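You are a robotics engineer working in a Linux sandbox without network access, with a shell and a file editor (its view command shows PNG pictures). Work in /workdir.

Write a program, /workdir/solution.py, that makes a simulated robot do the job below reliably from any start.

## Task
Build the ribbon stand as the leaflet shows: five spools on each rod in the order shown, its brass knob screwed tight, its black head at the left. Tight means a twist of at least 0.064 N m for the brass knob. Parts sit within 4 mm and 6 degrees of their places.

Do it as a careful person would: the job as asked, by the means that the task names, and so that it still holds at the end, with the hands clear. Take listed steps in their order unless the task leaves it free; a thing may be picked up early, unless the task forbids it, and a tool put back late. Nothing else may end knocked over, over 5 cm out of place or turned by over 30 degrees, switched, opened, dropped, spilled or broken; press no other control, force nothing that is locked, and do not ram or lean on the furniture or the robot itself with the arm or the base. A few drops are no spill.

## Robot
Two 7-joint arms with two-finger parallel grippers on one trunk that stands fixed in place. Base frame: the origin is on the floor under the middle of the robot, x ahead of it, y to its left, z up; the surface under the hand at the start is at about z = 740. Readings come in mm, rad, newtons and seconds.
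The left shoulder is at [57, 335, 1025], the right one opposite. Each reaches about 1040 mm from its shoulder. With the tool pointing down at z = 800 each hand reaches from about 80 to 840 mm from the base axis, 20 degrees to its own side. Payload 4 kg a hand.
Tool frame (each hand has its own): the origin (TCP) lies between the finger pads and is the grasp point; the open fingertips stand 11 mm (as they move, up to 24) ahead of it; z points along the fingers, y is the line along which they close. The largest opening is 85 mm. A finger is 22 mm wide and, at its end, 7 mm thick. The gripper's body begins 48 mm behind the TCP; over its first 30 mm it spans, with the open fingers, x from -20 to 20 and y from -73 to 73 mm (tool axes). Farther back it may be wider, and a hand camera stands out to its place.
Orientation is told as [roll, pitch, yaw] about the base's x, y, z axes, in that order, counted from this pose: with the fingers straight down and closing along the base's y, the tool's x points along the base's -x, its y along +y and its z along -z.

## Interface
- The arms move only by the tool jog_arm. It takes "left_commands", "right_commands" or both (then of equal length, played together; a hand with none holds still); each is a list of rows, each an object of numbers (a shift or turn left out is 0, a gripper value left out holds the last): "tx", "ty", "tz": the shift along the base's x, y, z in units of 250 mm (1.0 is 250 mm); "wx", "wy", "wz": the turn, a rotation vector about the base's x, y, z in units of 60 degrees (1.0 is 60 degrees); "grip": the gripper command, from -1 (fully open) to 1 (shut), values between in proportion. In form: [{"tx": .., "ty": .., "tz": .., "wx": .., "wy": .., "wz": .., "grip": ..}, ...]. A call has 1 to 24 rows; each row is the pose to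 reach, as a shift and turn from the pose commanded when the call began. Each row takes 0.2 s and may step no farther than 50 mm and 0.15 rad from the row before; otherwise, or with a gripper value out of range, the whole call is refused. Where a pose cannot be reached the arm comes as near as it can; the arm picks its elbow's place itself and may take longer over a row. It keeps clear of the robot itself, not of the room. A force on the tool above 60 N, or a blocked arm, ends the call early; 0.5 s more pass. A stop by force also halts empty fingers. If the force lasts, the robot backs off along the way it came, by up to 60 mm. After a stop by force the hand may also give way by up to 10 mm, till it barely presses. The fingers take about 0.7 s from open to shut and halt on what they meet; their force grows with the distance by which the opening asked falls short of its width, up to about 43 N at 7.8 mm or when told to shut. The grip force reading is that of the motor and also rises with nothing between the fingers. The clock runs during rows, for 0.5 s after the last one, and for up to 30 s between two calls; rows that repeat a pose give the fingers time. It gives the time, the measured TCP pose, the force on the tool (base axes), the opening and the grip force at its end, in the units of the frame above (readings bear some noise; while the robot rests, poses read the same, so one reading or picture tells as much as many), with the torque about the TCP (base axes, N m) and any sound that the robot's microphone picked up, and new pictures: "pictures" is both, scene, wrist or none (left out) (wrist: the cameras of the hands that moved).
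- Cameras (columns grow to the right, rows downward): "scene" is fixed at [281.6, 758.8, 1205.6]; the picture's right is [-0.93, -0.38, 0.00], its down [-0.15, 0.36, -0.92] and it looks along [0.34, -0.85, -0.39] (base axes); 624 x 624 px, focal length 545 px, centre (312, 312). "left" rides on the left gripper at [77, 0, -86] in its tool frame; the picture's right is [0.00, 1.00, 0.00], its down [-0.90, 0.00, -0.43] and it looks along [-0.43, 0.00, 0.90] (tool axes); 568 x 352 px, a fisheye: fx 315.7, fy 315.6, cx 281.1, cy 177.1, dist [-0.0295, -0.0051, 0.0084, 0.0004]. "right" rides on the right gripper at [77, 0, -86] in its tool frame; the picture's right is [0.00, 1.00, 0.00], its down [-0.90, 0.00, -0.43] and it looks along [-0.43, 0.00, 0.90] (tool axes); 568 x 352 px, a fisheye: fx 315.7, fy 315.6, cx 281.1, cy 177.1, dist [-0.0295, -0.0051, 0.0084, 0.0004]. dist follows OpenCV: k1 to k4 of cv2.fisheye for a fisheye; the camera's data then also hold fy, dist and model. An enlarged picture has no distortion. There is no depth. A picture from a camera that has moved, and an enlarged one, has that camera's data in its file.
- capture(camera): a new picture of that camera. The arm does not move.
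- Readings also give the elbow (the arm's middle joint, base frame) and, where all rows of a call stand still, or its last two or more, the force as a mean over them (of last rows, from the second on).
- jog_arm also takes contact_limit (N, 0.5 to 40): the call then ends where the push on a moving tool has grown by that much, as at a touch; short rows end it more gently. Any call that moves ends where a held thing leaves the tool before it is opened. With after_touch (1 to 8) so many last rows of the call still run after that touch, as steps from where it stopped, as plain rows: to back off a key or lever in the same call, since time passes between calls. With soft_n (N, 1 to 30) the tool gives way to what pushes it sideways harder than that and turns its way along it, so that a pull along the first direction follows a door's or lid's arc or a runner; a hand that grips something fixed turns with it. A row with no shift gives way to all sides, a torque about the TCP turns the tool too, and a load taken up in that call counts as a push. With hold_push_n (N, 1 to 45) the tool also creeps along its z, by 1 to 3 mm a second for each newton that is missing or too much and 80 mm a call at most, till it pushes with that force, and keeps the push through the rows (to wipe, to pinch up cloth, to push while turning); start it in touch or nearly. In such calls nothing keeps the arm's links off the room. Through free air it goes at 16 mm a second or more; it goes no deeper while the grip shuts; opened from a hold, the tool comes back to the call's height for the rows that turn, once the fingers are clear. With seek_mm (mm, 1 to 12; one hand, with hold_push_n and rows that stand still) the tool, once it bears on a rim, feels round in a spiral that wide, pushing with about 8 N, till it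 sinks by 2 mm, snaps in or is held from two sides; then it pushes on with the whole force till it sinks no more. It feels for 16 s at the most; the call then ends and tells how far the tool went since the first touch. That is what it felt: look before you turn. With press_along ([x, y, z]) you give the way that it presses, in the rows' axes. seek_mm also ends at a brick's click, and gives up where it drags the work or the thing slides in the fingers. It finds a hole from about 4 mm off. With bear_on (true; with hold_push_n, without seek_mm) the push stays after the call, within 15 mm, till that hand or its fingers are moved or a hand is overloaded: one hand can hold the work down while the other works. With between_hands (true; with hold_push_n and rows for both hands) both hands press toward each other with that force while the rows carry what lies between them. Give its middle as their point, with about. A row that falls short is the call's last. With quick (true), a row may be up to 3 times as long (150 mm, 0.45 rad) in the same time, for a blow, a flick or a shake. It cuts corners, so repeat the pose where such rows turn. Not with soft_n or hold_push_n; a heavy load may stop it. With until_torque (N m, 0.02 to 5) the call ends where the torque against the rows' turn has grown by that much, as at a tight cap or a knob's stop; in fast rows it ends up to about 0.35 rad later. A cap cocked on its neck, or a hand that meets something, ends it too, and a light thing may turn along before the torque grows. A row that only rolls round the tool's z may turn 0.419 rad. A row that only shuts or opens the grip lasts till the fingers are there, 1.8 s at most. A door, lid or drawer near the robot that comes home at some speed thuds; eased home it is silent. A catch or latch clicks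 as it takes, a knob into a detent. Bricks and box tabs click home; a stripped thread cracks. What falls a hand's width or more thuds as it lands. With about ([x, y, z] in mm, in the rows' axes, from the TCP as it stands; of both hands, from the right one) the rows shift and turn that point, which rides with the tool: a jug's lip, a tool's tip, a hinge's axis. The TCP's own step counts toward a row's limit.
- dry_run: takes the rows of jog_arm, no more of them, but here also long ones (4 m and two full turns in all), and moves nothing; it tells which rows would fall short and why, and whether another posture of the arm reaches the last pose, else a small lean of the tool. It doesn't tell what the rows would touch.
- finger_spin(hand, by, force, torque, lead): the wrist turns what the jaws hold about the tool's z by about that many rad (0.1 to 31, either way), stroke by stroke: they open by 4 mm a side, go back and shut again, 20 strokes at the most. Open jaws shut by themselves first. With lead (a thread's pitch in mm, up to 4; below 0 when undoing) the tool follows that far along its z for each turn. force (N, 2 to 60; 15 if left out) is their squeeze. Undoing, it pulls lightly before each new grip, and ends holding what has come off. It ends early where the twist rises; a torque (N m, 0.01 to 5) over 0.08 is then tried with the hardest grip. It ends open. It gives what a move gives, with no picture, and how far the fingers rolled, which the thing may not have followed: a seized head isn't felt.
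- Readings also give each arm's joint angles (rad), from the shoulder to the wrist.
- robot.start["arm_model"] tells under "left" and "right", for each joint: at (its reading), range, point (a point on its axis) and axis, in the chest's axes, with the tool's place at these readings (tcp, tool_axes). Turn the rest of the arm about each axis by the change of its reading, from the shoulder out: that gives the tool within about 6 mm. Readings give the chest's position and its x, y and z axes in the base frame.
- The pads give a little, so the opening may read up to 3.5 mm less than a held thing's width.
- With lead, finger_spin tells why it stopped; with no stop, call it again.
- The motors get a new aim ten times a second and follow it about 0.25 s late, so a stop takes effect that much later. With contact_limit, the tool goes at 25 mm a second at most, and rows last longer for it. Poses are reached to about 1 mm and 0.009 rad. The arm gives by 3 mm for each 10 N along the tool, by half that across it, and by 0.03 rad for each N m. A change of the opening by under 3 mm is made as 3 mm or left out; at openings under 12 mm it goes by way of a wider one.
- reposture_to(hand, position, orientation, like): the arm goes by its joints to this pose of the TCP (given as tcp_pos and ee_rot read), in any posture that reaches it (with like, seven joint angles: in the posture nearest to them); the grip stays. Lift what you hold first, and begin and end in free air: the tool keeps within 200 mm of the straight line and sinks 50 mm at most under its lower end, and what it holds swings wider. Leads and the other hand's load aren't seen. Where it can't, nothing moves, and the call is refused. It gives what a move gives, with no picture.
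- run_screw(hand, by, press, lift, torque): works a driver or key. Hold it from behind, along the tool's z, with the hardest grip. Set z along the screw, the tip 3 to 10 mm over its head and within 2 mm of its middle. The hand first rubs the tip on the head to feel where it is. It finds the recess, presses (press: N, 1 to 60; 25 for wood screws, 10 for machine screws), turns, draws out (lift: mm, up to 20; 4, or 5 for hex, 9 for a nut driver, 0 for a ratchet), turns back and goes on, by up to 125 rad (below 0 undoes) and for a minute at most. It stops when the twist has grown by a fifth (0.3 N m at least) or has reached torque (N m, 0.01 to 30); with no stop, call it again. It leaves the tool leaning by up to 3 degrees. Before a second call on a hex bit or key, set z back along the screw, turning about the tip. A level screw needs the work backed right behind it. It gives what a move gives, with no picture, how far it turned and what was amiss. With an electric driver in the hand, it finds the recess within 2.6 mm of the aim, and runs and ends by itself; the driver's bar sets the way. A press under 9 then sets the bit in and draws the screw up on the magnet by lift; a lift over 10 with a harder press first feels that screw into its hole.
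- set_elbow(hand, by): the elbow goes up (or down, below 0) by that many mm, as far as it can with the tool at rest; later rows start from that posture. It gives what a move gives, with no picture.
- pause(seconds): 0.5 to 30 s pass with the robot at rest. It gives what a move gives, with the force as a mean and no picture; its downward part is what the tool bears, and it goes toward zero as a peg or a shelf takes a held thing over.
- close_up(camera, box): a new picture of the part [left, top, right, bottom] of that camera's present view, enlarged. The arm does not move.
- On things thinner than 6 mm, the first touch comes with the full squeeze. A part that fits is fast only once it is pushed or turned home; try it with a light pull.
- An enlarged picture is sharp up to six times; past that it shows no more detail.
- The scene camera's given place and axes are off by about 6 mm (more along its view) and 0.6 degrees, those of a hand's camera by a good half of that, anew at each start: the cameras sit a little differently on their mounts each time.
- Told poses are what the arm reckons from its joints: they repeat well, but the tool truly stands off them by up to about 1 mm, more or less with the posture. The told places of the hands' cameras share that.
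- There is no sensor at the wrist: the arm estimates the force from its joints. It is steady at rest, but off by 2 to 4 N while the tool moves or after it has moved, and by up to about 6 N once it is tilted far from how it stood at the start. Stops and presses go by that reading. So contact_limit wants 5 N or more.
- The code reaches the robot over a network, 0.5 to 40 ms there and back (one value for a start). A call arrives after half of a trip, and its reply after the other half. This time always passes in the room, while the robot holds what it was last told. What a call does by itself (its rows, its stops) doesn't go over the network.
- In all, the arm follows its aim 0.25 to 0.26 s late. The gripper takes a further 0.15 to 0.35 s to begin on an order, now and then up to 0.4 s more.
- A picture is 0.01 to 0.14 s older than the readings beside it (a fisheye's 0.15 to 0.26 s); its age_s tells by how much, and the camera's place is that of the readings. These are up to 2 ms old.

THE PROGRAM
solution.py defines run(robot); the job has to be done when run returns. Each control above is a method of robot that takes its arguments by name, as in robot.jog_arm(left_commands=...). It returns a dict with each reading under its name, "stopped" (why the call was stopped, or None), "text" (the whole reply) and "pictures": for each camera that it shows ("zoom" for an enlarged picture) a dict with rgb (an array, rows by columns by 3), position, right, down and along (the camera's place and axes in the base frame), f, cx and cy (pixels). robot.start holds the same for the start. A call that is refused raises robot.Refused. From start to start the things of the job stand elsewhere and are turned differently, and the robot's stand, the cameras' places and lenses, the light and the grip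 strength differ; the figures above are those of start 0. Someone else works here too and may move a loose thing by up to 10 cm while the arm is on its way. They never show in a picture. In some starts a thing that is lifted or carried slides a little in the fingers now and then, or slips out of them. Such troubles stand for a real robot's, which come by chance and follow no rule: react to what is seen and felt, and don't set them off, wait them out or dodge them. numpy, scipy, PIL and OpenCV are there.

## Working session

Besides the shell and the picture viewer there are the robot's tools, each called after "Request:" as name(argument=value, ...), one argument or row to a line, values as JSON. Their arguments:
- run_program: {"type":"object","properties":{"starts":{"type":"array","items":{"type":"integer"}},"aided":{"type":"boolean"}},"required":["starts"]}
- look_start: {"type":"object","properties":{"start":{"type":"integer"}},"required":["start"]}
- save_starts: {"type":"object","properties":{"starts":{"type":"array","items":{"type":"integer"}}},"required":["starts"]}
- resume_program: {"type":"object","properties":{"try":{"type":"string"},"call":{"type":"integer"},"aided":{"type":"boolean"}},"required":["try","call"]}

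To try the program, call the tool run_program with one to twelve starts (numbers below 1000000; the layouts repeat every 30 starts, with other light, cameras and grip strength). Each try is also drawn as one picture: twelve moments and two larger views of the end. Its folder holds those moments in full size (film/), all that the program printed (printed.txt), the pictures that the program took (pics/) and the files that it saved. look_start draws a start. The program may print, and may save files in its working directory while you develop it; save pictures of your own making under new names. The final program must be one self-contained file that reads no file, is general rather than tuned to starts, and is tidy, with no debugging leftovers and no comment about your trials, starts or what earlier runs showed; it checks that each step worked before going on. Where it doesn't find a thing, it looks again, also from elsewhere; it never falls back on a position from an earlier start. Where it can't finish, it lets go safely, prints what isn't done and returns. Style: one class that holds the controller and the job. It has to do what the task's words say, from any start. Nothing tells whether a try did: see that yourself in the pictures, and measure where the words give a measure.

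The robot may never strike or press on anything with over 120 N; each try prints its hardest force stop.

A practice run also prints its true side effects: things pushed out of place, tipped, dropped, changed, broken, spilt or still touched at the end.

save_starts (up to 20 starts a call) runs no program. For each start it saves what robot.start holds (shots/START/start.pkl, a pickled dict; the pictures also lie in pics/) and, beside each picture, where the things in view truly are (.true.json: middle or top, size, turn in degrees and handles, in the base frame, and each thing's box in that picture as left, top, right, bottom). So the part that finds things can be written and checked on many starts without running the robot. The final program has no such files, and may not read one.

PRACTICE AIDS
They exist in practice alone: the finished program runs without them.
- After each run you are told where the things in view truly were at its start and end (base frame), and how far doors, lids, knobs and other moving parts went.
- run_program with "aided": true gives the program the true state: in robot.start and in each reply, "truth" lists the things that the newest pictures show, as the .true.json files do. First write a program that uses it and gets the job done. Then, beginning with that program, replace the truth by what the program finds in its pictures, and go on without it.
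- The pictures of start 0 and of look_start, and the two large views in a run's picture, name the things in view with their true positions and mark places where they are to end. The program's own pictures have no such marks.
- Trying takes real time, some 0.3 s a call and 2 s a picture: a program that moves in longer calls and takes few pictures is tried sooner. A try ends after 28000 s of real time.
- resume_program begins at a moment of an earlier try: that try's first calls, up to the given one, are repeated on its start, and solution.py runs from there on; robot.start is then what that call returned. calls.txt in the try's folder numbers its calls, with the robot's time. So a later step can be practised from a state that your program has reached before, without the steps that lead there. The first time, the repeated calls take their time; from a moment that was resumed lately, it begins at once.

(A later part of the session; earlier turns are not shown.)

```bash
cd /workdir; cat src/15_arms.py; cat src/20_plan.py
```

```text
    # ---- Moving the arms

    def follow(self, ways, opening=None, look=False, **options):
        """Leads each hand through its poses, and tells whether that went without a stop."""
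        rows = max(map(len, ways.values())) + 2 * look
        ways = {hand: way + way[-1:] * (rows - len(way)) for hand, way in ways.items()}
        for first in range(0, rows, 24):
            commands = {hand + "_commands": self.rows(self.tool(hand), way[first:first + 24], opening)
                        for hand, way in ways.items()}
            self.obey(self.robot.jog_arm, pictures="wrist" if look and first + 24 >= rows else "none",
                      **commands, **options)
            ends = [(self.tool(hand), way[:first + 24][-1]) for hand, way in ways.items()]
            if self.reading["stopped"] or any(apart(*end) > 12 or length(turn_between(*end)) > 0.05 for end in ends):
                return False
        return True

    @staticmethod
    def rows(start, way, opening):
        rows, last = [], np.zeros(3)
        for T in way:
            turn = turn_between(start, T)
            last = min((turn, turn - 2 * np.pi * unit(turn)), key=lambda v: length(v - last))
            values = np.r_[(T - start)[:3, 3] / 250, last / np.radians(60)]
            rows.append(dict(zip(("tx", "ty", "tz", "wx", "wy", "wz"), values.tolist())))
            if opening is not None:
                rows[-1]["grip"] = float(np.clip(1 - 2 * opening / 85, -1, 1))
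        return rows

    def obey(self, control, **arguments):
        """Calls one of the robot's controls and keeps track of what the hand holds."""
        try:
            self.reading = control(**arguments)
        except self.robot.Refused as refusal:
            raise self.Setback(f"the robot refused a move ({refusal})") from refusal
        if self.held:
            thing = self.held.thing
            thing.T = self.tool(self.hand) @ self.held.T
            if "left the tool" in (self.reading["stopped"] or "") or self.opening(self.hand) < self.held.grip.width - 4:
                self.held = None
                self.lose(thing)
                raise self.Setback(f"the {thing.name} slipped out of the fingers")

    def glide(self, goal, pitch=40.0, **options):
        """The working hand goes straight to a pose. Tells whether it got there."""
        return self.follow({self.hand: straight(self.tool(self.hand), goal, pitch)}, **options)

    def set_opening(self, opening):
        self.follow({self.hand: [self.tool(self.hand)]}, opening)

    def twist(self, hand):
        """The hand's twist from straight out, counted on past half a turn as its joints are."""
        joints = self.reading[hand + "_joint angles"]
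        about = -SIDE[hand] * (joints[4] + joints[6])
        return about + wrap(self.posture(hand, self.tool(hand))[2] - about)

    def within_reach(self, hand, T):
        """This pose, shifted level so that the arm is neither stretched out nor has its elbow over the shoulder."""
        wrist = self.posture(hand, T)[0]
        near = max(300, 100 + np.sqrt(max(FOREARM ** 2 - (408 - wrist[2]) ** 2, 0)))
        far = np.sqrt(max(724 ** 2 - wrist[2] ** 2, 1))
        return pose(wrist * (1, 1, 0) * (np.clip(length(wrist[:2]), near, far) / length(wrist[:2]) - 1)) @ T

    def way(self, hand, goal, height):
        """Poses that lead straight up or down to a height, across at that height, and on to the goal."""
        start = self.tool(hand)
        (wrist, lean, _), (last_wrist, last_lean, last_twist) = self.posture(hand, start), self.posture(hand, goal)
        first = np.r_[start[:2, 3], height, lean, heading(wrist) + self.twist(hand)]
        last = np.r_[goal[:2, 3], height, last_lean, heading(last_wrist) + last_twist]
        count = int(max(length((last - first)[:2]) / 38, length((last - first)[3:]) / 0.125)) + 2
        corners = [start, *[self.within_reach(hand, pose(v[:3], v[3:6]) @ aimed((0, 0, 0), 0, v[6]))
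                            for v in np.linspace(first, last, count)], goal]
        return [T for A, B in zip(corners, corners[1:]) if apart(A, B) > 1 or length(turn_between(A, B)) > 0.01
                for T in straight(A, B, 45)] + [goal]

    def clear_way(self, goal, opening):
        """The lowest way to the goal that leaves room round the hand and its load; an empty hand stays high."""
        start, solids = self.tool(self.hand), self.solids(self.held and self.held.thing)
        points = hand_skin(round(max(opening or 0, self.opening(self.hand))))
        if self.held:
            points = np.r_[points, apply(self.held.T, skin(shape_of(self.held.thing).solids))]
        wanted = min(18, self.room([start, goal], points, solids) - 1)
        lowest = (min if self.held else max)(start[2, 3], goal[2, 3])
        if not self.held and length((goal - start)[:2, 3]) > 80:
            lowest = max(lowest, TABLE + 200)
        best = -np.inf, None
        for height in np.arange(lowest, max(lowest, TABLE + 380) + 1, 25):
            way = self.way(self.hand, goal, height)
            dense = [T for A, B in zip([start] + way, way) for T in straight(A, B, 14)]
            room = self.room(dense, points, solids)
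            if room >= wanted:
                return way
            best = max(best, (room, way), key=lambda option: option[0])
        return best[1]

    def travel(self, goal, opening=None, look=False):
        """Brings the working hand to a pose in free air, if need be in a new posture, and returns its view."""
        for attempt in range(3):
            if attempt == 2:
                self.start_afresh(goal)
            elif attempt == 1 or abs(self.reading[self.hand + "_joint angles"][2]) > 1.1:
                self.obey(self.robot.set_elbow, hand=self.hand, by=200)
            if self.follow({self.hand: self.clear_way(goal, opening)}, opening, look):
                return self.view(self.hand) if look else None
            if self.reading["stopped"]:
                raise self.Setback(f"the {self.hand} hand met something on its way")
        raise self.Setback(f"the {self.hand} arm doesn't get there")

    def start_afresh(self, goal):
        """Lifts the hand high over the table and gives the arm its natural posture for the goal."""
        hand, side = self.hand, SIDE[self.hand]
        height = TABLE + 330
        self.glide(raised(self.tool(hand), height - self.tool(hand)[2, 3]))
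        T = self.within_reach(hand, raised(goal, height - goal[2, 3]))
        wrist, _, twist = self.posture(hand, T)
        angles = Rotation.from_matrix(T[:3, :3] * (-1, 1, -1)).as_euler("xyz")
        self.obey(self.robot.reposture_to, hand=hand, position=T[:3, 3].tolist(), orientation=angles.tolist(),
                  like=[float(-side * heading(wrist)), 0.5, 0, 1.4, 0, 1.2, float(-side * twist)])

    def park(self):
        if apart(self.tool(self.hand), PARKED[self.hand]) > 10:
            self.travel(PARKED[self.hand])

    def use(self, hand):
        if hand != self.hand:
            self.park()
            self.hand = hand

    # ---- Reach and room

    def posture(self, hand, tools):
        """For tool poses: the wrist's place from the shoulder, the tool's lean, and its twist from straight out."""
        along, across = tools[..., :3, 2], tools[..., :3, 0]
        wrist = tools[..., :3, 3] - HAND * along - self.shoulder[hand]
        lean = unit(np.cross(-UP, along)) * np.arccos(np.clip(-along[..., 2], -1, 1))[..., None]
        level = Rotation.from_rotvec(-lean.reshape(-1, 3)).apply(across.reshape(-1, 3)).reshape(across.shape)
        return wrist, lean, wrap(heading(level) - heading(wrist))

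    def strain(self, hand, tools):
        """How hard these poses are for the arm with its elbow up: 0 is easy, over 1 is out of reach."""
        wrist, _, twist = self.posture(hand, tools)
        reach, out = length(wrist), unit(wrist)
        cosine = np.clip((FOREARM ** 2 + reach ** 2 - UPPER_ARM ** 2) / (2 * FOREARM * reach), -1, 1)[..., None]
        forearm = cosine * out + np.sqrt(1 - cosine ** 2) * unit(out * out[..., 2:] - UP)
        bend = np.arccos(np.clip((forearm * tools[..., :3, 2]).sum(-1), -1, 1))
        elbow_out = ((wrist - FOREARM * forearm)[..., :2] * unit(wrist[..., :2])).sum(-1)
        return np.max([(reach - 560) / 165, (480 - reach) / 170, (240 - elbow_out) / 150, (bend - 1.3) / 0.6,
                       (0.8 - bend) / 0.9, np.abs(twist) / 2.8, (250 - wrist[..., 0]) / 130], axis=0)

    @staticmethod
    def room(tools, points, solids):
        """The least gap that these points, riding with the tool through these poses, leave to solids and table."""
        points = apply(np.asarray(tools), points).reshape(-1, 3)
        return min(gap(solids, points[points[:, 2] < TABLE + 210]).min(initial=30), 6 * (points[:, 2].min() - TABLE))

    def easiest(self, hand, grip, poses, rise, solids):
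        """Of these poses of a part the one that is best held with this grasp, as (cost, pose).

        The hand has to get there, open, along its fingers, and with the part from so far above.
        """
        tools = poses @ grip.tool
        backs = np.stack([drawn_back(tools, d) for d in np.linspace(0, grip.run_in, 4)], 1)
        lifts = np.stack([raised(tools, h) for h in np.linspace(0, rise, int(rise / 25) + 2)], 1)
        strains = self.strain(hand, np.concatenate([backs, lifts], 1)).max(1)
        best = np.inf, None
        for k in np.argsort(strains):
            if strains[k] > 1 or strains[k] ** 2 >= best[0]:
                break
            room = min(self.room(backs[k], hand_skin(grip.opening), solids),
                       self.room(lifts[k], hand_skin(grip.width), solids))
            cost = strains[k] ** 2 + max(0, 1 - room / 20)
            if room > 4 and cost < best[0]:
                best = cost, poses[k]
        return best

    @staticmethod
    def grips(thing):
        """The grasps that suit a thing as it is now. The base is taken through a free slot or by a panel."""
        if thing.kind == "base":
            panels = [mounted.T for mounted in thing.parts if mounted.kind == "panel"]
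            return ([grip for grip in GRASPS["base"] if all(apart(grip.tool, T) > 60 for T in panels)]
                    + [SimpleNamespace(**{**vars(grip), "tool": T @ grip.tool}) for T in panels for grip in GRASPS["panel"]])
        return GRASPS["loaded rod" if any(mounted.kind == "knob" for mounted in thing.parts) else thing.kind]

    def plan(self, things, goal, rise, grips=None):
        """The best hand and grasp to bring one of these things to a pose from so far above, or None."""
        best = None
        for thing in things:
            solids, turns = self.solids(thing), TURNS[thing.kind]
            for hand, grip in product(SIDE, grips or self.grips(thing)):
                second, end = self.easiest(hand, grip, goal @ turns, rise, solids)
                if end is not None:
                    first, start = self.easiest(hand, grip, thing.T @ turns, min(rise, 40), solids)
                    cost = first + second + grip.cost + 0.2 * (hand != self.hand)
                    if start is not None and (best is None or cost < best.cost):
                        best = SimpleNamespace(cost=cost, thing=thing, hand=hand, grip=grip, start=start, goal=end)
        return best

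    def free_places(self, thing):
        """Poses in which a thing could stand clear of all others, the nearest first. The base has to slide there."""
        sliding, start = thing.kind == "base", thing.T
        solids, outline = self.solids(thing), skin(shape_of(thing).solids)
        if sliding:
            places = [pose((x, y, 0)) @ start @ yawed(0, 0, 0, yaw)
                      for x, y, yaw in grid(np.arange(-150, 91, 30), np.arange(-120, 121, 40), np.arange(-4, 5) * 0.35)]
        else:
            places = [pose(p) for p in grid(np.arange(430, 740, 40), np.arange(-400, 401, 40), TABLE)]
        wanted = min(8, gap(solids, apply(start, outline)).min() - 1) if sliding else 28
        for T in sorted(places, key=lambda T: apart(start, T) + 100 * sliding * length(turn_between(start, T))):
            passed = straight(start, T, 15) if sliding else [T]
            if 430 <= T[0, 3] < 740 and gap(solids, apply(np.array(passed), outline)).min() > wanted:
                yield T
```

```bash
cd /workdir; cat src/30_job.py; cat dev.py; cat build.py
```

```text
    # ---- Knowing where things are

    def survey(self, aside):
        """Both hands look the table over from several places, so far from its middle. Returns their views."""
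        views, working = [], self.hand
        for x, tilt, share in ((560, 10, 0.5), (650, 25, 0), (500, 10, 0)):
            ways = {}
            for hand, side in SIDE.items():
                goal = aimed((x, aside * side, TABLE + 300), tilt, share * self.twist(hand))
                ways[hand] = self.way(hand, goal, max(goal[2, 3], self.tool(hand)[2, 3]))
            if self.follow(ways, None if self.held else 85, look=True):
                views += [self.view(hand) for hand in SIDE]
        self.follow({hand: self.way(hand, PARKED[hand], TABLE + 300) for hand in SIDE if hand != working})
        return views

    def look_round(self):
        views = [self.view(hand) for hand in SIDE] + self.survey(220)
        self.calibrate(views)
        self.detect(views)
        for thing in self.things:
            if thing.T is None:
                self.search(thing)
        self.things += [part("groove", "groove", thing.T) for thing in self.named("panel") if thing.T is not None]

    def look_at(self, point):
        """Views of a spot on the table from three sides."""
        tools, views = pose((*point[:2], TABLE)) @ LOOKOUTS, []
        if not self.held:
            self.use(min(SIDE, key=lambda hand: self.strain(hand, tools).min() + 0.2 * (hand != self.hand)))
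        strains = self.strain(self.hand, tools)
        while len(views) < 3 and strains.min() < 1:
            tool = tools[strains.argmin()]
            views.append(self.travel(tool, None if self.held else 85, look=True))
            strains[length(apply(tools, CAMERA)[:, 0] - apply(tool, CAMERA)) < 100] = 1
        return views

    def search(self, thing):
        """Looks for a missing thing round where it was last seen, and then all over the table."""
        if thing.guesses:
            self.detect(self.look_at(thing.guesses[0][:3, 3]))
        for aside in (220, 400):
            if thing.T is None:
                self.park()
                self.detect(self.survey(aside))

    def need(self, *things):
        """Those of these things whose places are known, after a search for the missing ones."""
        for thing in things:
            if thing.T is None:
                self.search(thing)
        found = [thing for thing in things if thing.T is not None]
        if not found:
            raise self.Setback(f"the {things[0].name} is nowhere to be seen")
        return found

    def lose(self, thing):
        thing.guesses, thing.T = [thing.T], None

    def confirm(self, thing, view):
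        """Corrects a thing's pose from a near view; it counts as missing if it isn't where it was."""
        has_yaw = thing.kind in ("base", "panel")
        T, share = self.fit([view], shape_of(thing), thing.T, (7, 7, 0.7, 0, 0, 0.05 * has_yaw), self.solids(thing))
        found_again = any(apart(guess, thing.T) < 4 for guess in thing.guesses)
        if not share or share < (0.4 if found_again else 0.6):
            self.lose(thing)
            raise self.Setback(f"the {thing.name} isn't where it was")
        thing.T = T

    # ---- Taking and placing

    def grip(self, thing, grip):
        """Looks at a thing from close by and puts the open fingers round it."""
        self.confirm(thing, self.travel(drawn_back(thing.T @ grip.tool, grip.run_in), grip.opening, look=True))
        tool = thing.T @ grip.tool
        entry = drawn_back(tool, grip.run_in - 10)
        if not self.follow({self.hand: straight(self.tool(self.hand), entry) + straight(entry, tool, 10)},
                           contact_limit=10):
            self.back_off(grip)
            self.lose(thing)
            raise self.Setback(f"the fingers met something on their way to the {thing.name}")

    def take(self, plan):
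        """Grips a thing as planned and, unless it is the base, lifts it."""
        thing, grip = plan.thing, plan.grip
        self.use(plan.hand)
        thing.T = plan.start
        self.grip(thing, grip)
        self.set_opening(0)
        if abs(self.opening(self.hand) - grip.width) > 3.5:
            self.back_off(grip)
            self.lose(thing)
            raise self.Setback(f"the fingers missed the {thing.name}")
        off = inverse(self.tool(self.hand)) @ thing.T @ grip.tool
        T = pose(off[:3, 3] * (1, 0, 1), turn_between(pose(), off) * (0, 1, 0)) @ inverse(grip.tool)
        self.held = SimpleNamespace(thing=thing, grip=grip, T=T, origin=thing.T, misses=0)
        if thing is not self.base:
            self.glide(raised(self.tool(self.hand), 40), 15)

    def back_off(self, grip):
        """Opens the fingers, draws them back and returns the view from there."""
        self.held = None
        self.set_opening(grip.opening)
        if not self.glide(drawn_back(self.tool(self.hand), grip.run_in), 20, look=True):
            self.glide(self.tool(self.hand), look=True)
        return self.view(self.hand)

    def carry(self, T):
        """Brings the held thing to a pose and returns the view from there."""
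        return self.travel(T @ inverse(self.held.T), look=True)

    def refit(self, view):
        """Finds how the held thing sits in the fingers. Returns how far it has slid, or None if that isn't seen.

        A panel is seen edge on, which shows its shift along the edge and no more.
        """
        thing = self.held.thing
        if thing.kind == "panel":
            frame, slack, starts = thing.T, (0.5, 4, 0, 0, 0, 0), [pose((0, y, 0)) for y in (0, -6, 6, -12, 12)]
        else:
            frame, slack = view.tool, (4, 0.5, 4, 0, 0.06, 0)
            starts = [pose((x, 0, z), (0, turn, 0)) for x, z, turn in grid([0, -7, 7], [0, -7, 7], [0, -0.12, 0.12])]
        inner = inverse(frame) @ thing.T
        form = shape_of(part("hand", "hand", None, part(thing.kind, thing.name, inner, *thing.parts)))
        fits = [self.fit([view], form, frame @ start, slack) for start in starts]
        T, share = max(fits, key=lambda fit: (fit[1] or 0) - 0.004 * apart(fit[0], frame))
        if not share or share < 0.5:
            return None
        thing.T = T @ inner
        self.held.T = inverse(view.tool) @ thing.T
        return apart(T, frame)

    def lower(self, T, height, force=8):
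        """Lowers the held thing to a pose, feeling its way from so far above. Returns how far short it stopped."""
        tool = T @ inverse(self.held.T)
        above = raised(tool, height)
        self.glide(raised(tool, max(height, self.held.thing.T[2, 3] - T[2, 3])), 25)
        self.glide(above, 10)
        self.follow({self.hand: straight(above, tool, 5)}, contact_limit=force)
        return self.held.thing.T[2, 3] - T[2, 3]

    def insert(self, T):
        """Lowers the held panel into its slots, feeling round for them if it lands on their rims."""
        if self.lower(T, 19) > 8:
            self.follow({self.hand: [self.tool(self.hand)] * 2}, hold_push_n=8, seek_mm=5, press_along=[0, 0, -1])
        return self.held.thing.T[2, 3] - T[2, 3]

    def withdraw(self, height, reason):
        """Lifts the held thing off again after a miss."""
        self.held.misses += 1
        self.glide(raised(self.tool(self.hand), height - self.held.thing.T[2, 3]), 15)
        raise self.Setback(reason)

    def set_down(self, T):
        """Puts the held thing down and lets go of it."""
        thing, grip = self.held.thing, self.held.grip
        if thing is self.base:
            self.glide(T @ inverse(self.held.T), 10)
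        else:
            self.refit(self.carry(raised(T, 30)))
            if thing.kind == "panel":
                self.insert(T)
            else:
                self.lower(raised(T, -1), 15, 6)
        thing.T = T
        view = self.back_off(grip)
        thing.T = T
        self.confirm(thing, view)

    def make_way(self, things, outlook):
        """Moves the first of these things for which that helps to a place where outlook() gives a good plan."""
        for thing in [thing for thing in things if thing.kind != "panel"]:
            options, start = [], thing.T
            for T in self.free_places(thing):
                thing.T = T
                later = outlook()
                thing.T = start
                move = later and self.plan([thing], T, 1 if thing is self.base else 30)
                if move:
                    options.append((later.cost + 0.5 * move.cost + 0.02 * len(options), move))
                if len(options) == 12:
                    break
            if options:
                move = min(options, key=lambda option: option[0])[1]
                self.take(move)
                return self.set_down(move.goal)

    def fetch(self, things, whole, seat, rise):
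        """Takes one of these things so that it can go to its seat on the whole. Returns the seat as it is turned."""
        self.need(whole)
        if self.held:
            thing = self.held.thing
            goal = self.easiest(self.hand, self.held.grip, whole.T @ seat @ TURNS[thing.kind], rise, self.solids(thing))[1]
            if goal is not None and self.held.misses < (6 if thing.kind == "panel" else 2):
                return inverse(whole.T) @ goal
            self.set_down(self.held.origin)
        things = self.need(*things)

        def outlook():
            return self.plan(things, whole.T @ seat, rise)

        if not outlook():
            self.make_way([*things, whole], outlook)
        plan = outlook()
        if not plan:
            raise self.Setback(f"there is no way to bring the {things[0].name} to the {whole.name}")
        self.take(plan)
        return inverse(whole.T) @ plan.goal

    def hover(self, whole, seat, rise, aside=0):
        """Holds the part over its seat, or so far short of it, and finds both in the picture."""
        view = self.carry(raised(whole.T @ seat, rise) @ pose((-aside, 0, 0)))
        slid = self.refit(view)
        self.confirm(whole, view)
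        if slid is None and self.held.thing.kind != "panel":
            self.held.misses += 1
            raise self.Setback(f"the {self.held.thing.name} doesn't sit in the fingers as it should")
        return slid

    def let_go(self, whole, seat):
        """Lets go of the held part and sees whether it sits on its seat."""
        thing = self.held.thing
        view = self.back_off(self.held.grip)
        self.things = [other for other in self.things if other is not thing]
        thing.T = seat
        whole.parts.append(thing)
        self.confirm(whole, view)
        self.part_offset(whole, thing, view)

    def part_offset(self, whole, thing, view):
        """How far a mounted part is seen to be off its seat, in its own axes, or None if it isn't seen there."""
        rest = part(whole.kind, whole.name, whole.T, *[other for other in whole.parts if other is not thing])
        others = self.solids(whole) + placed(whole.T, shape_of(rest).solids)
        slack = (0.5, 0.5, 6, 0, 0, 0) if whole.kind == "rod" else (3, 3, 3, 0, 0, 0)
        T, share = self.fit([view], shape_of(thing), whole.T @ thing.T, slack, others)
        return (inverse(whole.T @ thing.T) @ T)[:3, 3] if share and share > 0.5 else None

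    # ---- The steps

    def named(self, name):
        return [thing for thing in self.things if thing.name == name]

    def square_up(self, x):
        """Stands the held panel on the base, beside its slots, and lets it settle between loosened fingers."""
        beside = self.base.T @ pose((0.7 * x, 0, 16))
        self.lower(raised(beside, -10), 26)
        self.set_opening(14)
        self.set_opening(0)
        self.held.T = inverse(self.tool(self.hand)) @ beside
        self.glide(raised(self.tool(self.hand), 19), 10)

    def set_panel(self, x):
        base = self.base
        seat = self.fetch(self.named("panel"), base, pose((x, 0, 0)), 35)
        slid = self.hover(base, seat, 35)
        if slid is None or slid > 2 or self.held.misses % 2:
            self.square_up(x)
            self.hover(base, seat, 35)
        if self.insert(base.T @ seat) > 3:
            self.withdraw(base.T[2, 3] + 35, "the panel's tabs don't go into their slots")
        self.let_go(base, seat)

    def choose_rod(self, notch, colours):
        """Picks the rod that is easier to load and to take up afterwards, and moves it if it has to be."""
        rods, knobs, first = (self.need(*self.named(name)) for name in ("rod", "knob", colours[0]))
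        self.need(self.base)

        def outlook(rod):
            plans = [self.plan(first, rod.T @ pose(30 * UP), 132)]
            rod.parts = [part("spool", colour, pose((28 + 22 * k) * UP)) for k, colour in enumerate(colours)]
            plans += [self.plan(knobs, rod.T @ pose(146 * UP), 18),
                      self.plan([rod], self.base.T @ notch, 55, GRASPS["loaded rod"])]
            rod.parts = []
            return SimpleNamespace(cost=sum(plan.cost for plan in plans)) if all(plans) else None

        self.rod = min(rods, key=lambda rod: getattr(outlook(rod), "cost", np.inf))
        if not outlook(self.rod):
            self.make_way([self.rod], lambda: outlook(self.rod))

    def thread(self, colour):
        rod, height = self.rod, 28 + 22 * len(self.rod.parts)
        rise = 162 - height
        seat = self.fetch(self.named(colour), rod, pose((height + 2) * UP), rise)
        self.hover(rod, seat, rise, 75)
        if self.lower(rod.T @ seat, rise - 6) > 6:
            self.withdraw(rod.T[2, 3] + 166, f"the {colour} spool doesn't go down the rod")
        self.let_go(rod, pose(height * UP))

    def start_knob(self):
        rod = self.rod
        seat = self.fetch(self.named("knob"), rod, pose(146 * UP), 18)
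        self.hover(rod, seat, 18, 40)
        if self.lower(rod.T @ seat, 10, 5) > 5:
            self.withdraw(rod.T[2, 3] + 166, "the knob doesn't go onto the rod's tip")
        self.wind(4)
        self.let_go(rod, pose(148.5 * UP))

    def wind(self, press):
        """Turns the gripped knob as far as the wrist goes, pressing the rod so many mm against the table."""
        start, turn = self.tool(self.hand), self.twist(self.hand) + 2.6
        self.follow({self.hand: [raised(start, -press - angle / (2 * np.pi)) @ yawed(0, 0, 0, angle)
                                 for angle in np.linspace(0, turn, int(turn / 0.24) + 2)]})
        push = self.reading[self.hand + "_ft_force"][2]
        self.glide(raised(self.tool(self.hand), press))
        return push

    def strokes(self, presses):
        """Turns the knob in once for each of these presses, and then sees how high it sits."""
        rod, knob = self.rod, self.rod.parts[-1]
        self.need(rod)
        grip = GRASPS["knob"][0]
        cost, T, hand = min(((*self.easiest(hand, grip, rod.T @ knob.T @ SPINS, 1, self.solids(rod)), hand)
                             for hand in SIDE), key=lambda option: option[0] + 0.5 * (option[2] != self.hand))
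        self.use(hand)
        self.grip(rod, SimpleNamespace(**{**vars(grip), "tool": inverse(rod.T) @ T @ grip.tool}))
        for press in presses:
            start, turn = self.tool(hand), 2.6 - self.twist(hand)
            self.follow({hand: [start @ yawed(0, 0, 0, -a) for a in np.linspace(0, turn, int(turn / 0.26) + 2)]})
            self.set_opening(0)
            self.wind(press)
            self.set_opening(38)
        view = self.back_off(grip)
        self.confirm(rod, view)
        self.part_offset(rod, knob, view)

    def cap(self):
        if self.rod.parts[-1].kind != "knob":
            self.start_knob()
        self.strokes([5] * 4)
        self.rod.parts[-1].T = pose(145.2 * UP)
        self.strokes([5] * 3)
        self.rod.parts[-1].T = pose(143 * UP)
        self.strokes([8] * 2)

    def lay(self, notch):
        base = self.base
        seat = self.fetch([self.rod], base, notch, 55)
        self.hover(base, seat, 55)
        if self.lower(raised(base.T @ seat, -1), 45) > 5:
            self.withdraw((base.T @ seat)[2, 3] + 55, "the rod doesn't go into its notches")
        self.let_go(base, seat)

    def attempt(self, step, *arguments):
        for _ in range(8):
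            try:
                return step(*arguments)
            except self.Setback as setback:
                reason = setback
        raise reason

    def build(self):
        self.look_round()
        for x in (-67, 67):
            self.attempt(self.set_panel, x)
        for _, (y, z), colours in ROWS:
            notch = pose((-85.5, y, z), (0, np.pi / 2, 0))
            self.attempt(self.choose_rod, notch, colours)
            for colour in colours:
                self.attempt(self.thread, colour)
            self.attempt(self.cap)
            self.attempt(self.lay, notch)
        self.park()


def run(robot):
    RibbonStand(robot).build()
import pickle as _pk, time as _tm, traceback as _tb, json as _js
class Dev(RibbonStand):
    def __init__(s,robot):
        s.L=open('log.txt','w',buffering=1); s.nv=0; s.calls=0; s.quiet=False; s.t0=_tm.time(); s.depth=0; s.truth=None; s.said=0
        RibbonStand.__init__(s,robot)
    def log(s,*a): print('%4d %6.1f'%(s.calls,s.reading['clock']),*a,file=s.L)
    def obey(s,control,**kw):
        before={h:s.tool(h) for h in SIDE}
        def wrapped(**k):
            r=control(**k); s.calls+=1; s.reading=r
            for h in SIDE:
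                rows=k.get(h+'_commands')
                if rows or k.get('hand')==h:
                    e=''
                    if rows:
                        q=rows[-1]; G=pose(before[h][:3,3]+250*np.array([q.get(c,0) for c in('tx','ty','tz')]),np.radians(60)*np.array([q.get(c,0) for c in('wx','wy','wz')]))@pose(-before[h][:3,3])@before[h]
                        e='n%d err %s %s'%(len(rows),np.round((s.tool(h)-G)[:3,3],1),np.round(1e3*turn_between(G,s.tool(h))).astype(int))
                    s.log('   ',h[0],e,'p',np.round(r[h+'_tcp_pos']).astype(int),'q',np.round(r[h+'_joint angles'],1),'ez',round(r[h+'_elbow'][2]),'F',r[h+'_ft_force'],'Tz',r[h+'_wrist_torque'][2],'w',r[h+'_width'],
                      ' | '.join(l for l in r['text'].split('\n') if l.strip() and 'joints allow' not in l and not l.startswith(('left_','right_','chest','clock','picture','pics')))[:260])
            if r.get('truth'): s.truth=r['truth']
            return r
        RibbonStand.obey(s,wrapped,**kw)
    def view(s,hand):
        v=RibbonStand.view(s,hand); v.n=s.nv; s.nv+=1; v.truth=s.reading.get('truth')
        p=dict(s.reading['pictures'][hand]); p['rgb']=cv2.imencode('.png',p['rgb'])[1]
        _pk.dump(dict(pic=p,hand=hand,tool=v.tool,w=s.opening(hand),mount=s.mount,mat=s.mat,things=s.things,held=s.held,truth=v.truth,call=s.calls),open('v%03d.pkl'%v.n,'wb'))
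        return v
    def fit(s,views,form,T,slack,others=()):
        R,sh=RibbonStand.fit(s,views,form,T,slack,others)
        if not s.quiet:
            d=inverse(T)@R; s.log('  fit v%d'%views[0].n,'edges',len(form.edges),'share',sh and round(sh,2),'d',np.round(d[:3,3],1),np.round(1e3*Rotation.from_matrix(d[:3,:3]).as_rotvec()).astype(int))
            _pk.dump(dict(views=[v.n for v in views],form=form,T0=T,T=R,slack=slack,others=others,share=sh,mount=s.mount),open('f%03d_%d.pkl'%(views[0].n,len(form.edges)),'wb'))
        return R,sh
    def against_truth(s,thing,view):
        if not view.truth or thing.T is None: return
        c=apply(thing.T,dict(base=(0,0,-9),panel=(0,0,53.5),rod=(0,0,76),spool=(0,0,11),knob=(0,0,14))[thing.kind])
        key=dict(base='stand base',panel='panel',rod='rod',knob='knob').get(thing.kind,thing.name+' ribbon')
        ts=[t for t in view.truth if key in t['name']]
        if ts:
            t=min(ts,key=lambda t:length(c-t['centre'])); s.log('  TRUTH',thing.name,'est-true',np.round(c-t['centre'],1),'yaw',round(np.degrees(heading(thing.T[:3,0])),1),t['yaw'],'tilt',round(np.degrees(np.arccos(min(1,thing.T[2,2]))),1),t.get('tilt'))
    def confirm(s,thing,view,*a,**k):
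        r=RibbonStand.confirm(s,thing,view,*a,**k); s.against_truth(thing,view); return r
    def refit(s,view):
        old,s.quiet=s.quiet,True; T0=s.held.T; shares=[]
        fit=s.fit
        def spy(*a,**k):
            r=fit(*a,**k); shares.append(r[1] or 0); return r
        s.fit=spy
        try: r=RibbonStand.refit(s,view)
        finally: s.quiet=old; del s.fit
        d=s.held.T@inverse(T0)
        s.log('  refit v%d'%view.n,r if r is None else round(r,1),'share0 %.2f max %.2f'%(shares[0],max(shares)),np.round(d[:3,3],1),np.round(1e3*turn_between(pose(),d)).astype(int)); s.against_truth(s.held.thing,view); return r
    def part_offset(s,whole,part,view):
        r=RibbonStand.part_offset(s,whole,part,view); s.log('  offset',part.name,r if r is None else np.round(r,1))
        s.against_truth(SimpleNamespace(kind=part.kind,name=part.name,T=whole.T@part.T),view); return r
def _quiet(name):
    def f(s,*a,**k):
        old,s.quiet=s.quiet,True; known=[t for t in s.things if t.T is not None]
        try: return getattr(RibbonStand,name)(s,*a,**k)
        finally:
            s.quiet=old
            if name=='detect': s.log('detect',[(t.name,None if t.T is None else np.round(t.T[:3,3]).astype(int).tolist(),None if t.T is None else round(float(t.T[2,2]),1)) for t in s.things if not any(t is k for k in known)])
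            else: s.log('mount',{h:(np.round(M[:3,3],1),np.round(1e3*Rotation.from_matrix(M[:3,:3]).as_rotvec(),1)) for h,M in s.mount.items()})
    setattr(Dev,name,f)
for _n in('calibrate','detect'): _quiet(_n)
def _traced(name):
    def f(s,*a,**k):
        def d(x):
            if hasattr(x,'kind'): return x.name
            if isinstance(x,list): return ','.join(map(d,x))
            if hasattr(x,'grip') and hasattr(x,'cost'): return '%s %s cost %.2f tilt %d'%(x.thing.name,x.hand,x.cost,round(np.degrees(np.arccos(-x.grip.tool[2,2]))))
            return str(x) if isinstance(x,(str,int,float,tuple)) else '.'
        s.log('>',name,*map(d,a))
        try: r=getattr(RibbonStand,name)(s,*a,**k)
        except RibbonStand.Setback as e:
            if not hasattr(e,'told'): e.told=1; s.log('SETBACK',e); s.said+=1; s.said<6 and print(s.calls,e)
            raise
        if isinstance(r,(float,bool)): s.log('<',name,round(r,1))
        return r
    if hasattr(RibbonStand,name): setattr(Dev,name,f)
for _n in 'set_panel thread cap lay take lower search start_afresh make_way set_down square_up insert choose_rod start_knob strokes wind look_at survey'.split(): _traced(_n)
def run(robot):
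    s=Dev(robot)
    try: s.build()
    except Exception as e:
        s.log(_tb.format_exc()); print('EXC',repr(e))
    s.log('END real',round(_tm.time()-s.t0)); print('calls',s.calls,'clock',s.reading['clock'])
import glob,sys
src=''.join(open(f).read() for f in sorted(glob.glob('/workdir/src/*.py')))
open('/workdir/core.py','w').write(src)
if len(sys.argv)>1:
    open('/workdir/solution.py','w').write(src+''.join('\n\n'+open(f).read() for f in sys.argv[1:] if f!='final'))
```

```bash
cd /workdir; cat e12.py; echo -----; cat t13.py; echo -----; cat off.py; echo -----; cat t1.py; echo ----; cat t9.py; echo ----; cat lg.py; echo ---; cat t11.py
```

```text
def run(robot):
    s=Dev(robot)
    try:
        s.look_round()
        tk=[t for t in robot.start['truth'] if 'knob' in t['name']] or [t for t in s.truth if 'knob' in t['name']]
        knobs=sorted(s.named('knob'),key=lambda k:length(k.T[:2,3]-tk[0]['centre'][:2])); knobs[1].name='other'
        s.rod=rod=min(s.named('rod'),key=lambda r:abs(r.T[1,3]))
        def rel(tag):
            r=robot.capture(camera='scene'); tr=r['truth']; s.calls+=1
            k=[t for t in tr if 'knob' in t['name']][0]; q=min([t for t in tr if 'rod' in t['name']],key=lambda t:length(t['centre'][:2]-rod.T[:2,3]))
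            line='%s rel %d z %d rodyaw %d'%(tag,(k['yaw']-q['yaw'])%360,k['centre'][2],q['yaw']); s.log(line); print(line)
            rod.T[2,3]=TABLE
        seat=s.fetch(s.named('knob'),rod,pose(146*UP),18); s.confirm(rod,s.carry(raised(rod.T@seat,18)@pose((-40,0,0)))); rod.T[2,3]=TABLE
        s.lower(rod.T@seat,10,5); s.wind(4); s.let_go(rod,pose(148.5*UP)); rel('start')
        knob=rod.parts[-1]; grip=GRASPS['knob'][0]; h=s.hand
        cost,T=s.easiest(h,grip,rod.T@knob.T@SPINS,1,s.solids(rod))
        s.grip(rod,SimpleNamespace(**{**vars(grip),'tool':inverse(rod.T)@T@grip.tool}))
        def back(to=2.6):
            start,turn=s.tool(h),to-s.twist(h)
            s.follow({h:[start@yawed(0,0,0,-a) for a in np.linspace(0,turn,int(abs(turn)/0.26)+2)]}); s.set_opening(0)
        for k in range(8):
            back(); F=s.wind(5); s.set_opening(38)
            if k>4: rel('p5 F%.1f'%F)
        z=s.tool(h)[2,3]
        def level():
            s.glide(raised(s.tool(h),915.5-s.tool(h)[2,3]))
        for p in (8,):
            level(); back(); F=s.wind(p); s.set_opening(38); rel('p%d F%.1f dz %.1f'%(p,F,s.tool(h)[2,3]-915.5))
        for n in (12,15,17):
            level(); back(0.5); start=s.tool(h)
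            s.follow({h:[start]*5+[start@yawed(0,0,0,a) for a in np.linspace(0,1.6,10)]},hold_push_n=n); F=s.reading[h+'_ft_force'][2]; dz=s.tool(h)[2,3]-915.5
            s.glide(raised(s.tool(h),n*.55)); s.set_opening(38); rel('hold%d F%.1f dz %.1f'%(n,F,dz))
        level(); back(1.2 if h=='left' else -1.2); s.set_opening(38)
        o='left' if h=='right' else 'right'
        s.hand=o; opts=[]
        for G in [grasp(aimed((-13,0,24),65),38,56,50),grasp(aimed((-13,0,24),58),38,56,50),grasp(aimed((6,0,28),-35),38,56,50)]:
            opts.append((*s.easiest(o,G,rod.T@SPINS,1,s.solids(rod)+placed(s.tool(h),hand_solids(40))),G))
        cost,P,G=min(opts,key=lambda o:o[0]); print([round(o[0],2) for o in opts])
        print('hold plan',cost)
        xy=s.tool(h)[:2,3]; P[:2,3]=xy; P[2,3]=TABLE
        s.things.append(part('groove','groove',raised(pose(P[:3,3]),150)))
        s.travel(drawn_back(P@G.tool,130),56); s.glide(drawn_back(P@G.tool,40)); s.glide(P@G.tool,10,contact_limit=10); s.set_opening(0)
        s.hand=h; rel('held')
        def undo():
            level(); back(-0.6); start=s.tool(h)
            s.follow({h:[start@yawed(0,0,0,-a) for a in np.linspace(0,1.0,6)]}); s.set_opening(38); rel('undone')
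        undo()
        for tq in (None,0.1,0.15,0.25,0.4):
            level(); s.obey(robot.finger_spin,hand=h,by=2.0,**({'torque':tq} if tq else {})); rel('spin %s'%tq)
    except Exception as e:
        s.log(_tb.format_exc()); print('EXC',repr(e))
-----
# held refit against truth
from off import *
import glob,sys
for run in sorted(glob.glob('runs/02[01]_*')):
  k=0
  for f in sorted(glob.glob(run+'/v*.pkl')):
    n=int(f[-7:-4]); d=pickle.load(open(f,'rb'))
    if not d['held'] or d['held'].thing.kind not in sys.argv[1:]: continue
    o,v,d=vload(run[5:],n); th=o.held.thing
    c=dict(panel=(0,0,53.5),rod=(0,0,76),spool=(0,0,11),knob=(0,0,14))[th.kind]
    key=dict(panel='panel',rod='rod',knob='knob').get(th.kind,th.name+' ribbon')
    ts=[t for t in d['truth'] if key in t['name']]
    if not ts: continue
    t=min(ts,key=lambda t:length(apply(th.T,c)-t['centre']))
    if length(apply(th.T,c)-t['centre'])>30: continue
    frame=v.tool; inner=inverse(frame)@th.T
    form=shape_of(part('hand','hand',None,part(th.kind,th.name,inner,*th.parts)))
    def rep(T,sh):
        P=T@inner; return '%.2f %s %3d'%(sh or 0,np.round((apply(P,c)-t['centre'])@frame[:3,:3],1),1e3*rv(inverse(frame)@T)[1])
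    t0=time.time()
    a=o.fit([v],form,frame,(1,.5,1,0,.008,0))
    res=[o.fit([v],form,frame@pose((x,0,z),(0,r,0)),(4,.5,4,0,.05,0)) for x,z,r in grid([0,-7,7],[0,-7,7,14,21],[0])]
    b=max(res,key=lambda r:r[1] or 0)
    print(run[9:],n,th.name,'tilt',t.get('tilt'),'prior',rep(frame,0),'| tight',rep(*a),'| free',rep(*res[0]),'| best',rep(*b),'%.1fs'%(time.time()-t0))
-----
import pickle, numpy as np, cv2, subprocess, time
subprocess.run(['python3','/workdir/build.py'])
from core import *
from truth import layout
from mont import mont
np.set_printoptions(precision=2,suppress=True,linewidth=200)
class Off(RibbonStand):
    def __init__(s):
        s._T=pose(); RibbonStand.__init__(s,SimpleNamespace(start={'chest position':[0,0,1025],'chest axes':np.eye(3)}))
    def tool(s,h): return s._T
    def opening(s,h): return s._w
    def mk(s,h,pic,tool,w=85):
        T=pose(tool[0]); T[:3,:3]=tool[1]; s._T=T; s._w=w; s.reading={'pictures':{h:pic}}
        return s.view(h)
    def load(s,f,h):
        p=pickle.load(open(f,'rb')); return s.mk(h,p,p['tool'],p['width'])
def survey(n):
    o=Off(); d=pickle.load(open(f'runs/017_start{n}/survey.pkl','rb'))
    return o,[o.mk(*v) for v in d['V']]
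def draw(o,view,items,scale=2,crop=None,blind=False):
    im=np.clip(view.rgb*170,0,255).astype(np.uint8)[...,::-1].copy()
    im=cv2.resize(im,None,fx=scale,fy=scale,interpolation=cv2.INTER_CUBIC)
    if blind:
        for c in cv2.findContours(view.blind,cv2.RETR_LIST,cv2.CHAIN_APPROX_NONE)[0]: cv2.polylines(im,[((c+.5)*scale).astype(np.int32)],True,(0,255,255),1)
    U=[]
    for form,T,*kw in items:
        m=o.visible_edges(view,SHAPES[form] if isinstance(form,str) else form,T,kw[0] if kw else ())
        for u in o.project(view,apply(T,m[:,0])):
            U.append((u+.5)*scale); cv2.circle(im,tuple(np.rint(((u+.5)*scale-.5)*16).astype(int)),16,(0,0,255),-1,cv2.LINE_AA,4)
    if crop and U:
        U=np.array(U); a=np.maximum(U.min(0)-crop,0).astype(int); b=(U.max(0)+crop).astype(int); im=im[a[1]:b[1],a[0]:b[0]]
    return im
def truthT(t):
    x,y,z=t['centre']; n=t['name']; a=np.radians(t['yaw'])
    if 'base' in n: return 'base',yawed(x,y,758,a)
    if 'panel' in n: return 'panel',yawed(x,y,762,a)
    return ('spool' if 'ribbon' in n else 'rod' if 'rod' in n else 'knob'),yawed(x,y,740,0)
def vload(run,n,o=None):
    """a Dev view -> (Off, view, record)"""
    d=pickle.load(open(f'runs/{run}/v{n:03d}.pkl','rb')); o=o or Off()
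    p=dict(d['pic']); p['rgb']=cv2.imdecode(p['rgb'],1)
    o.mount=d['mount']; o.mat=dict(d['mat']); o.things=d['things']; o.held=d['held']; o.hand=d['hand']; o._T=d['tool']; o._w=d['w']; o.reading={'pictures':{d['hand']:p}}
    return o,o.view(d['hand']),d
def fload(run,n,edges): return pickle.load(open(f'runs/{run}/f{n:03d}_{edges}.pkl','rb'))
def rv(T): return Rotation.from_matrix(T[:3,:3]).as_rotvec()
-----
from off import *
import sys
for n in [0,1,2,3,4,5,6,8,9,10,13,14]:
    o,V=survey(n); t0=time.time(); o.calibrate(V); t1=time.time(); o.detect(V,o.things)
    tru=[(t['name'],)+truthT(t) for t in layout(n)]; out=[]
    for t in o.things:
        if t.T is None: out.append('!!'+t.name); continue
        d=min([(apart(t.T,U),nm,kk,U) for nm,kk,U in tru if kk==t.kind and (kk!='spool' or nm.split()[0]==t.name)]+[(999,)],key=lambda e:e[0])
        out.append('%s%.1f(%.2f)'%(t.name[:2],d[0],o.fit(V,shape_of(t),t.T,(1,1,0,0,0,0))[1]))
    print(n,round(t1-t0,1),round(time.time()-t1,1),' '.join(out))
----
from off import *
def Thing(kind,T,name=None): return SimpleNamespace(kind=kind,T=T,name=name or kind,parts=[],guesses=[])
class Sim(Off):
    """plans only: take/set_down teleport"""
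    def take(s,plan): s.hand=plan.hand; s.last=plan
    def set_down(s,T):
        t=s.last.thing; s.out.append('[%s %s %d %d]'%(t.name,s.hand[0],apart(t.T,T),np.degrees(length(turn_between(t.T,T))) if t.kind=='base' else 0)); t.T=T
    def put(s,things,whole,seat,rise,final=None):
        r=s.fetch(things,whole,seat,rise); t=s.last.thing; s.things=[x for x in s.things if x is not t]; t.T=r if final is None else final; whole.parts.append(t)
        s.out.append(s.hand[0]+('%.1f'%s.last.cost if t.kind in('panel','rod') or s.last.cost>2.2 else ''))
def world(n):
    o=Sim(); o.things=[]; o.out=[]; seen=[]
    for t in layout(n):
        k,T=truthT(t)
        if any(k==a and apart(T,U)<5 for a,U in seen): continue
        seen.append((k,T)); o.things.append(Thing(k,T,t['name'].split()[0] if k=='spool' else None))
        if k=='panel': o.things.append(Thing('groove',T))
    o.base=o.named('base')[0]
    return o
def job(o):
    for x in(-67,67): o.put(o.named('panel'),o.base,pose((x,0,0)),35)
    for _,notch,cols in ROWS:
        notch=pose((-85.5,*notch),(0,np.pi/2,0)); o.out.append('|'); o.choose_rod(notch,cols); rod=o.rod
        for k,c in enumerate(cols):
            h=28+22*k
            if o.named(c): o.put(o.named(c),rod,pose((h+2)*UP),162-h,pose(h*UP))
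            else: o.out.append('?'); rod.parts.append(Thing('spool',pose(h*UP),c))
        kn=o.named('knob')[0]; K=kn.T
        o.put([kn],rod,pose(146*UP),18,pose(143*UP))
        if not o.named('knob'): o.things.append(Thing('knob',K))
        o.put([rod],o.base,notch,55)
if __name__=='__main__':
  import sys
  for n in map(int,sys.argv[1:] or range(20)):
    o=world(n); t0=time.time()
    try: job(o)
    except o.Setback as e: o.out.append('FAIL '+str(e))
    print('%2d'%n,' '.join(o.out),' t%.0f'%(time.time()-t0))
----
import sys,re
r,a,b=sys.argv[1],int(sys.argv[2]),int(sys.argv[3]); mode=sys.argv[4] if len(sys.argv)>4 else ''
for l in open(f'/workdir/runs/{r}/log.txt'):
    m=re.match(r' *(\d+) +[\d.]+ (.*)',l)
    if not m or not a<=int(m.group(1))<=b: continue
    t=m.group(2); mv=t.startswith('    ')
    if mv and 's' in mode and t.strip().count(' ')<60 and not re.search('[a-z]{5}',t): continue
    if mv and 'q' not in mode: t=re.sub(r'q \[[^]]*\] ez \d+ ','',t)
    print(m.group(1),re.sub(r' +',' ',t).replace('[ ','[')[:230])
---
# confirm(): shares for right and wrong starts
from off import *
import glob,re,collections
rng=np.random.default_rng(1); S=collections.defaultdict(list)
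fs=[f for f in sorted(glob.glob('runs/02[0-2]_*/f*.pkl'))]; rng.shuffle(fs); seen=collections.Counter()
for f in fs:
    run=f.split('/')[1]; F=pickle.load(open(f,'rb'))
    if F['slack'][0]!=7: continue
    o,v,d=vload(run,F['views'][0])
    c=[t for t in o.things if t.T is not None and apart(t.T,F['T0'])<.01 and t.kind!='groove']
    if not c or not F['share'] or F['share']<.5: continue
    t=c[0]; key=(t.kind if t.name!='white' else 'white')+('+' if t.parts else '')+('k' if any(p.kind=='knob' for p in t.parts) else '')
    seen[key]+=1
    if seen[key]>14: continue
    T0=F['T'].copy(); T0[2,3]=dict(base=758,panel=762).get(t.kind,740); sl=(7,7,1,0,0,.05*(t.kind in('base','panel')))
    oth=o.solids(t); form=shape_of(t)
    T,sh=o.fit([v],form,T0,sl,oth); S[key,0].append(sh or 0)
    for dist in (5,12,20,40,80):
        a=rng.uniform(0,6.3); R,sh=o.fit([v],form,pose((dist*np.cos(a),dist*np.sin(a),0))@T,sl,oth)
        S[key,'ok' if apart(R,T)<1.5 else 'wrong'].append(sh or 0)
        if dist==5 and apart(R,T)>1.5: print('miss5',key,f,round(apart(R,T),1),sh)
for k in sorted(S,key=str): print(k,len(S[k]),np.percentile(S[k],[0,10,50,90,100]))
```

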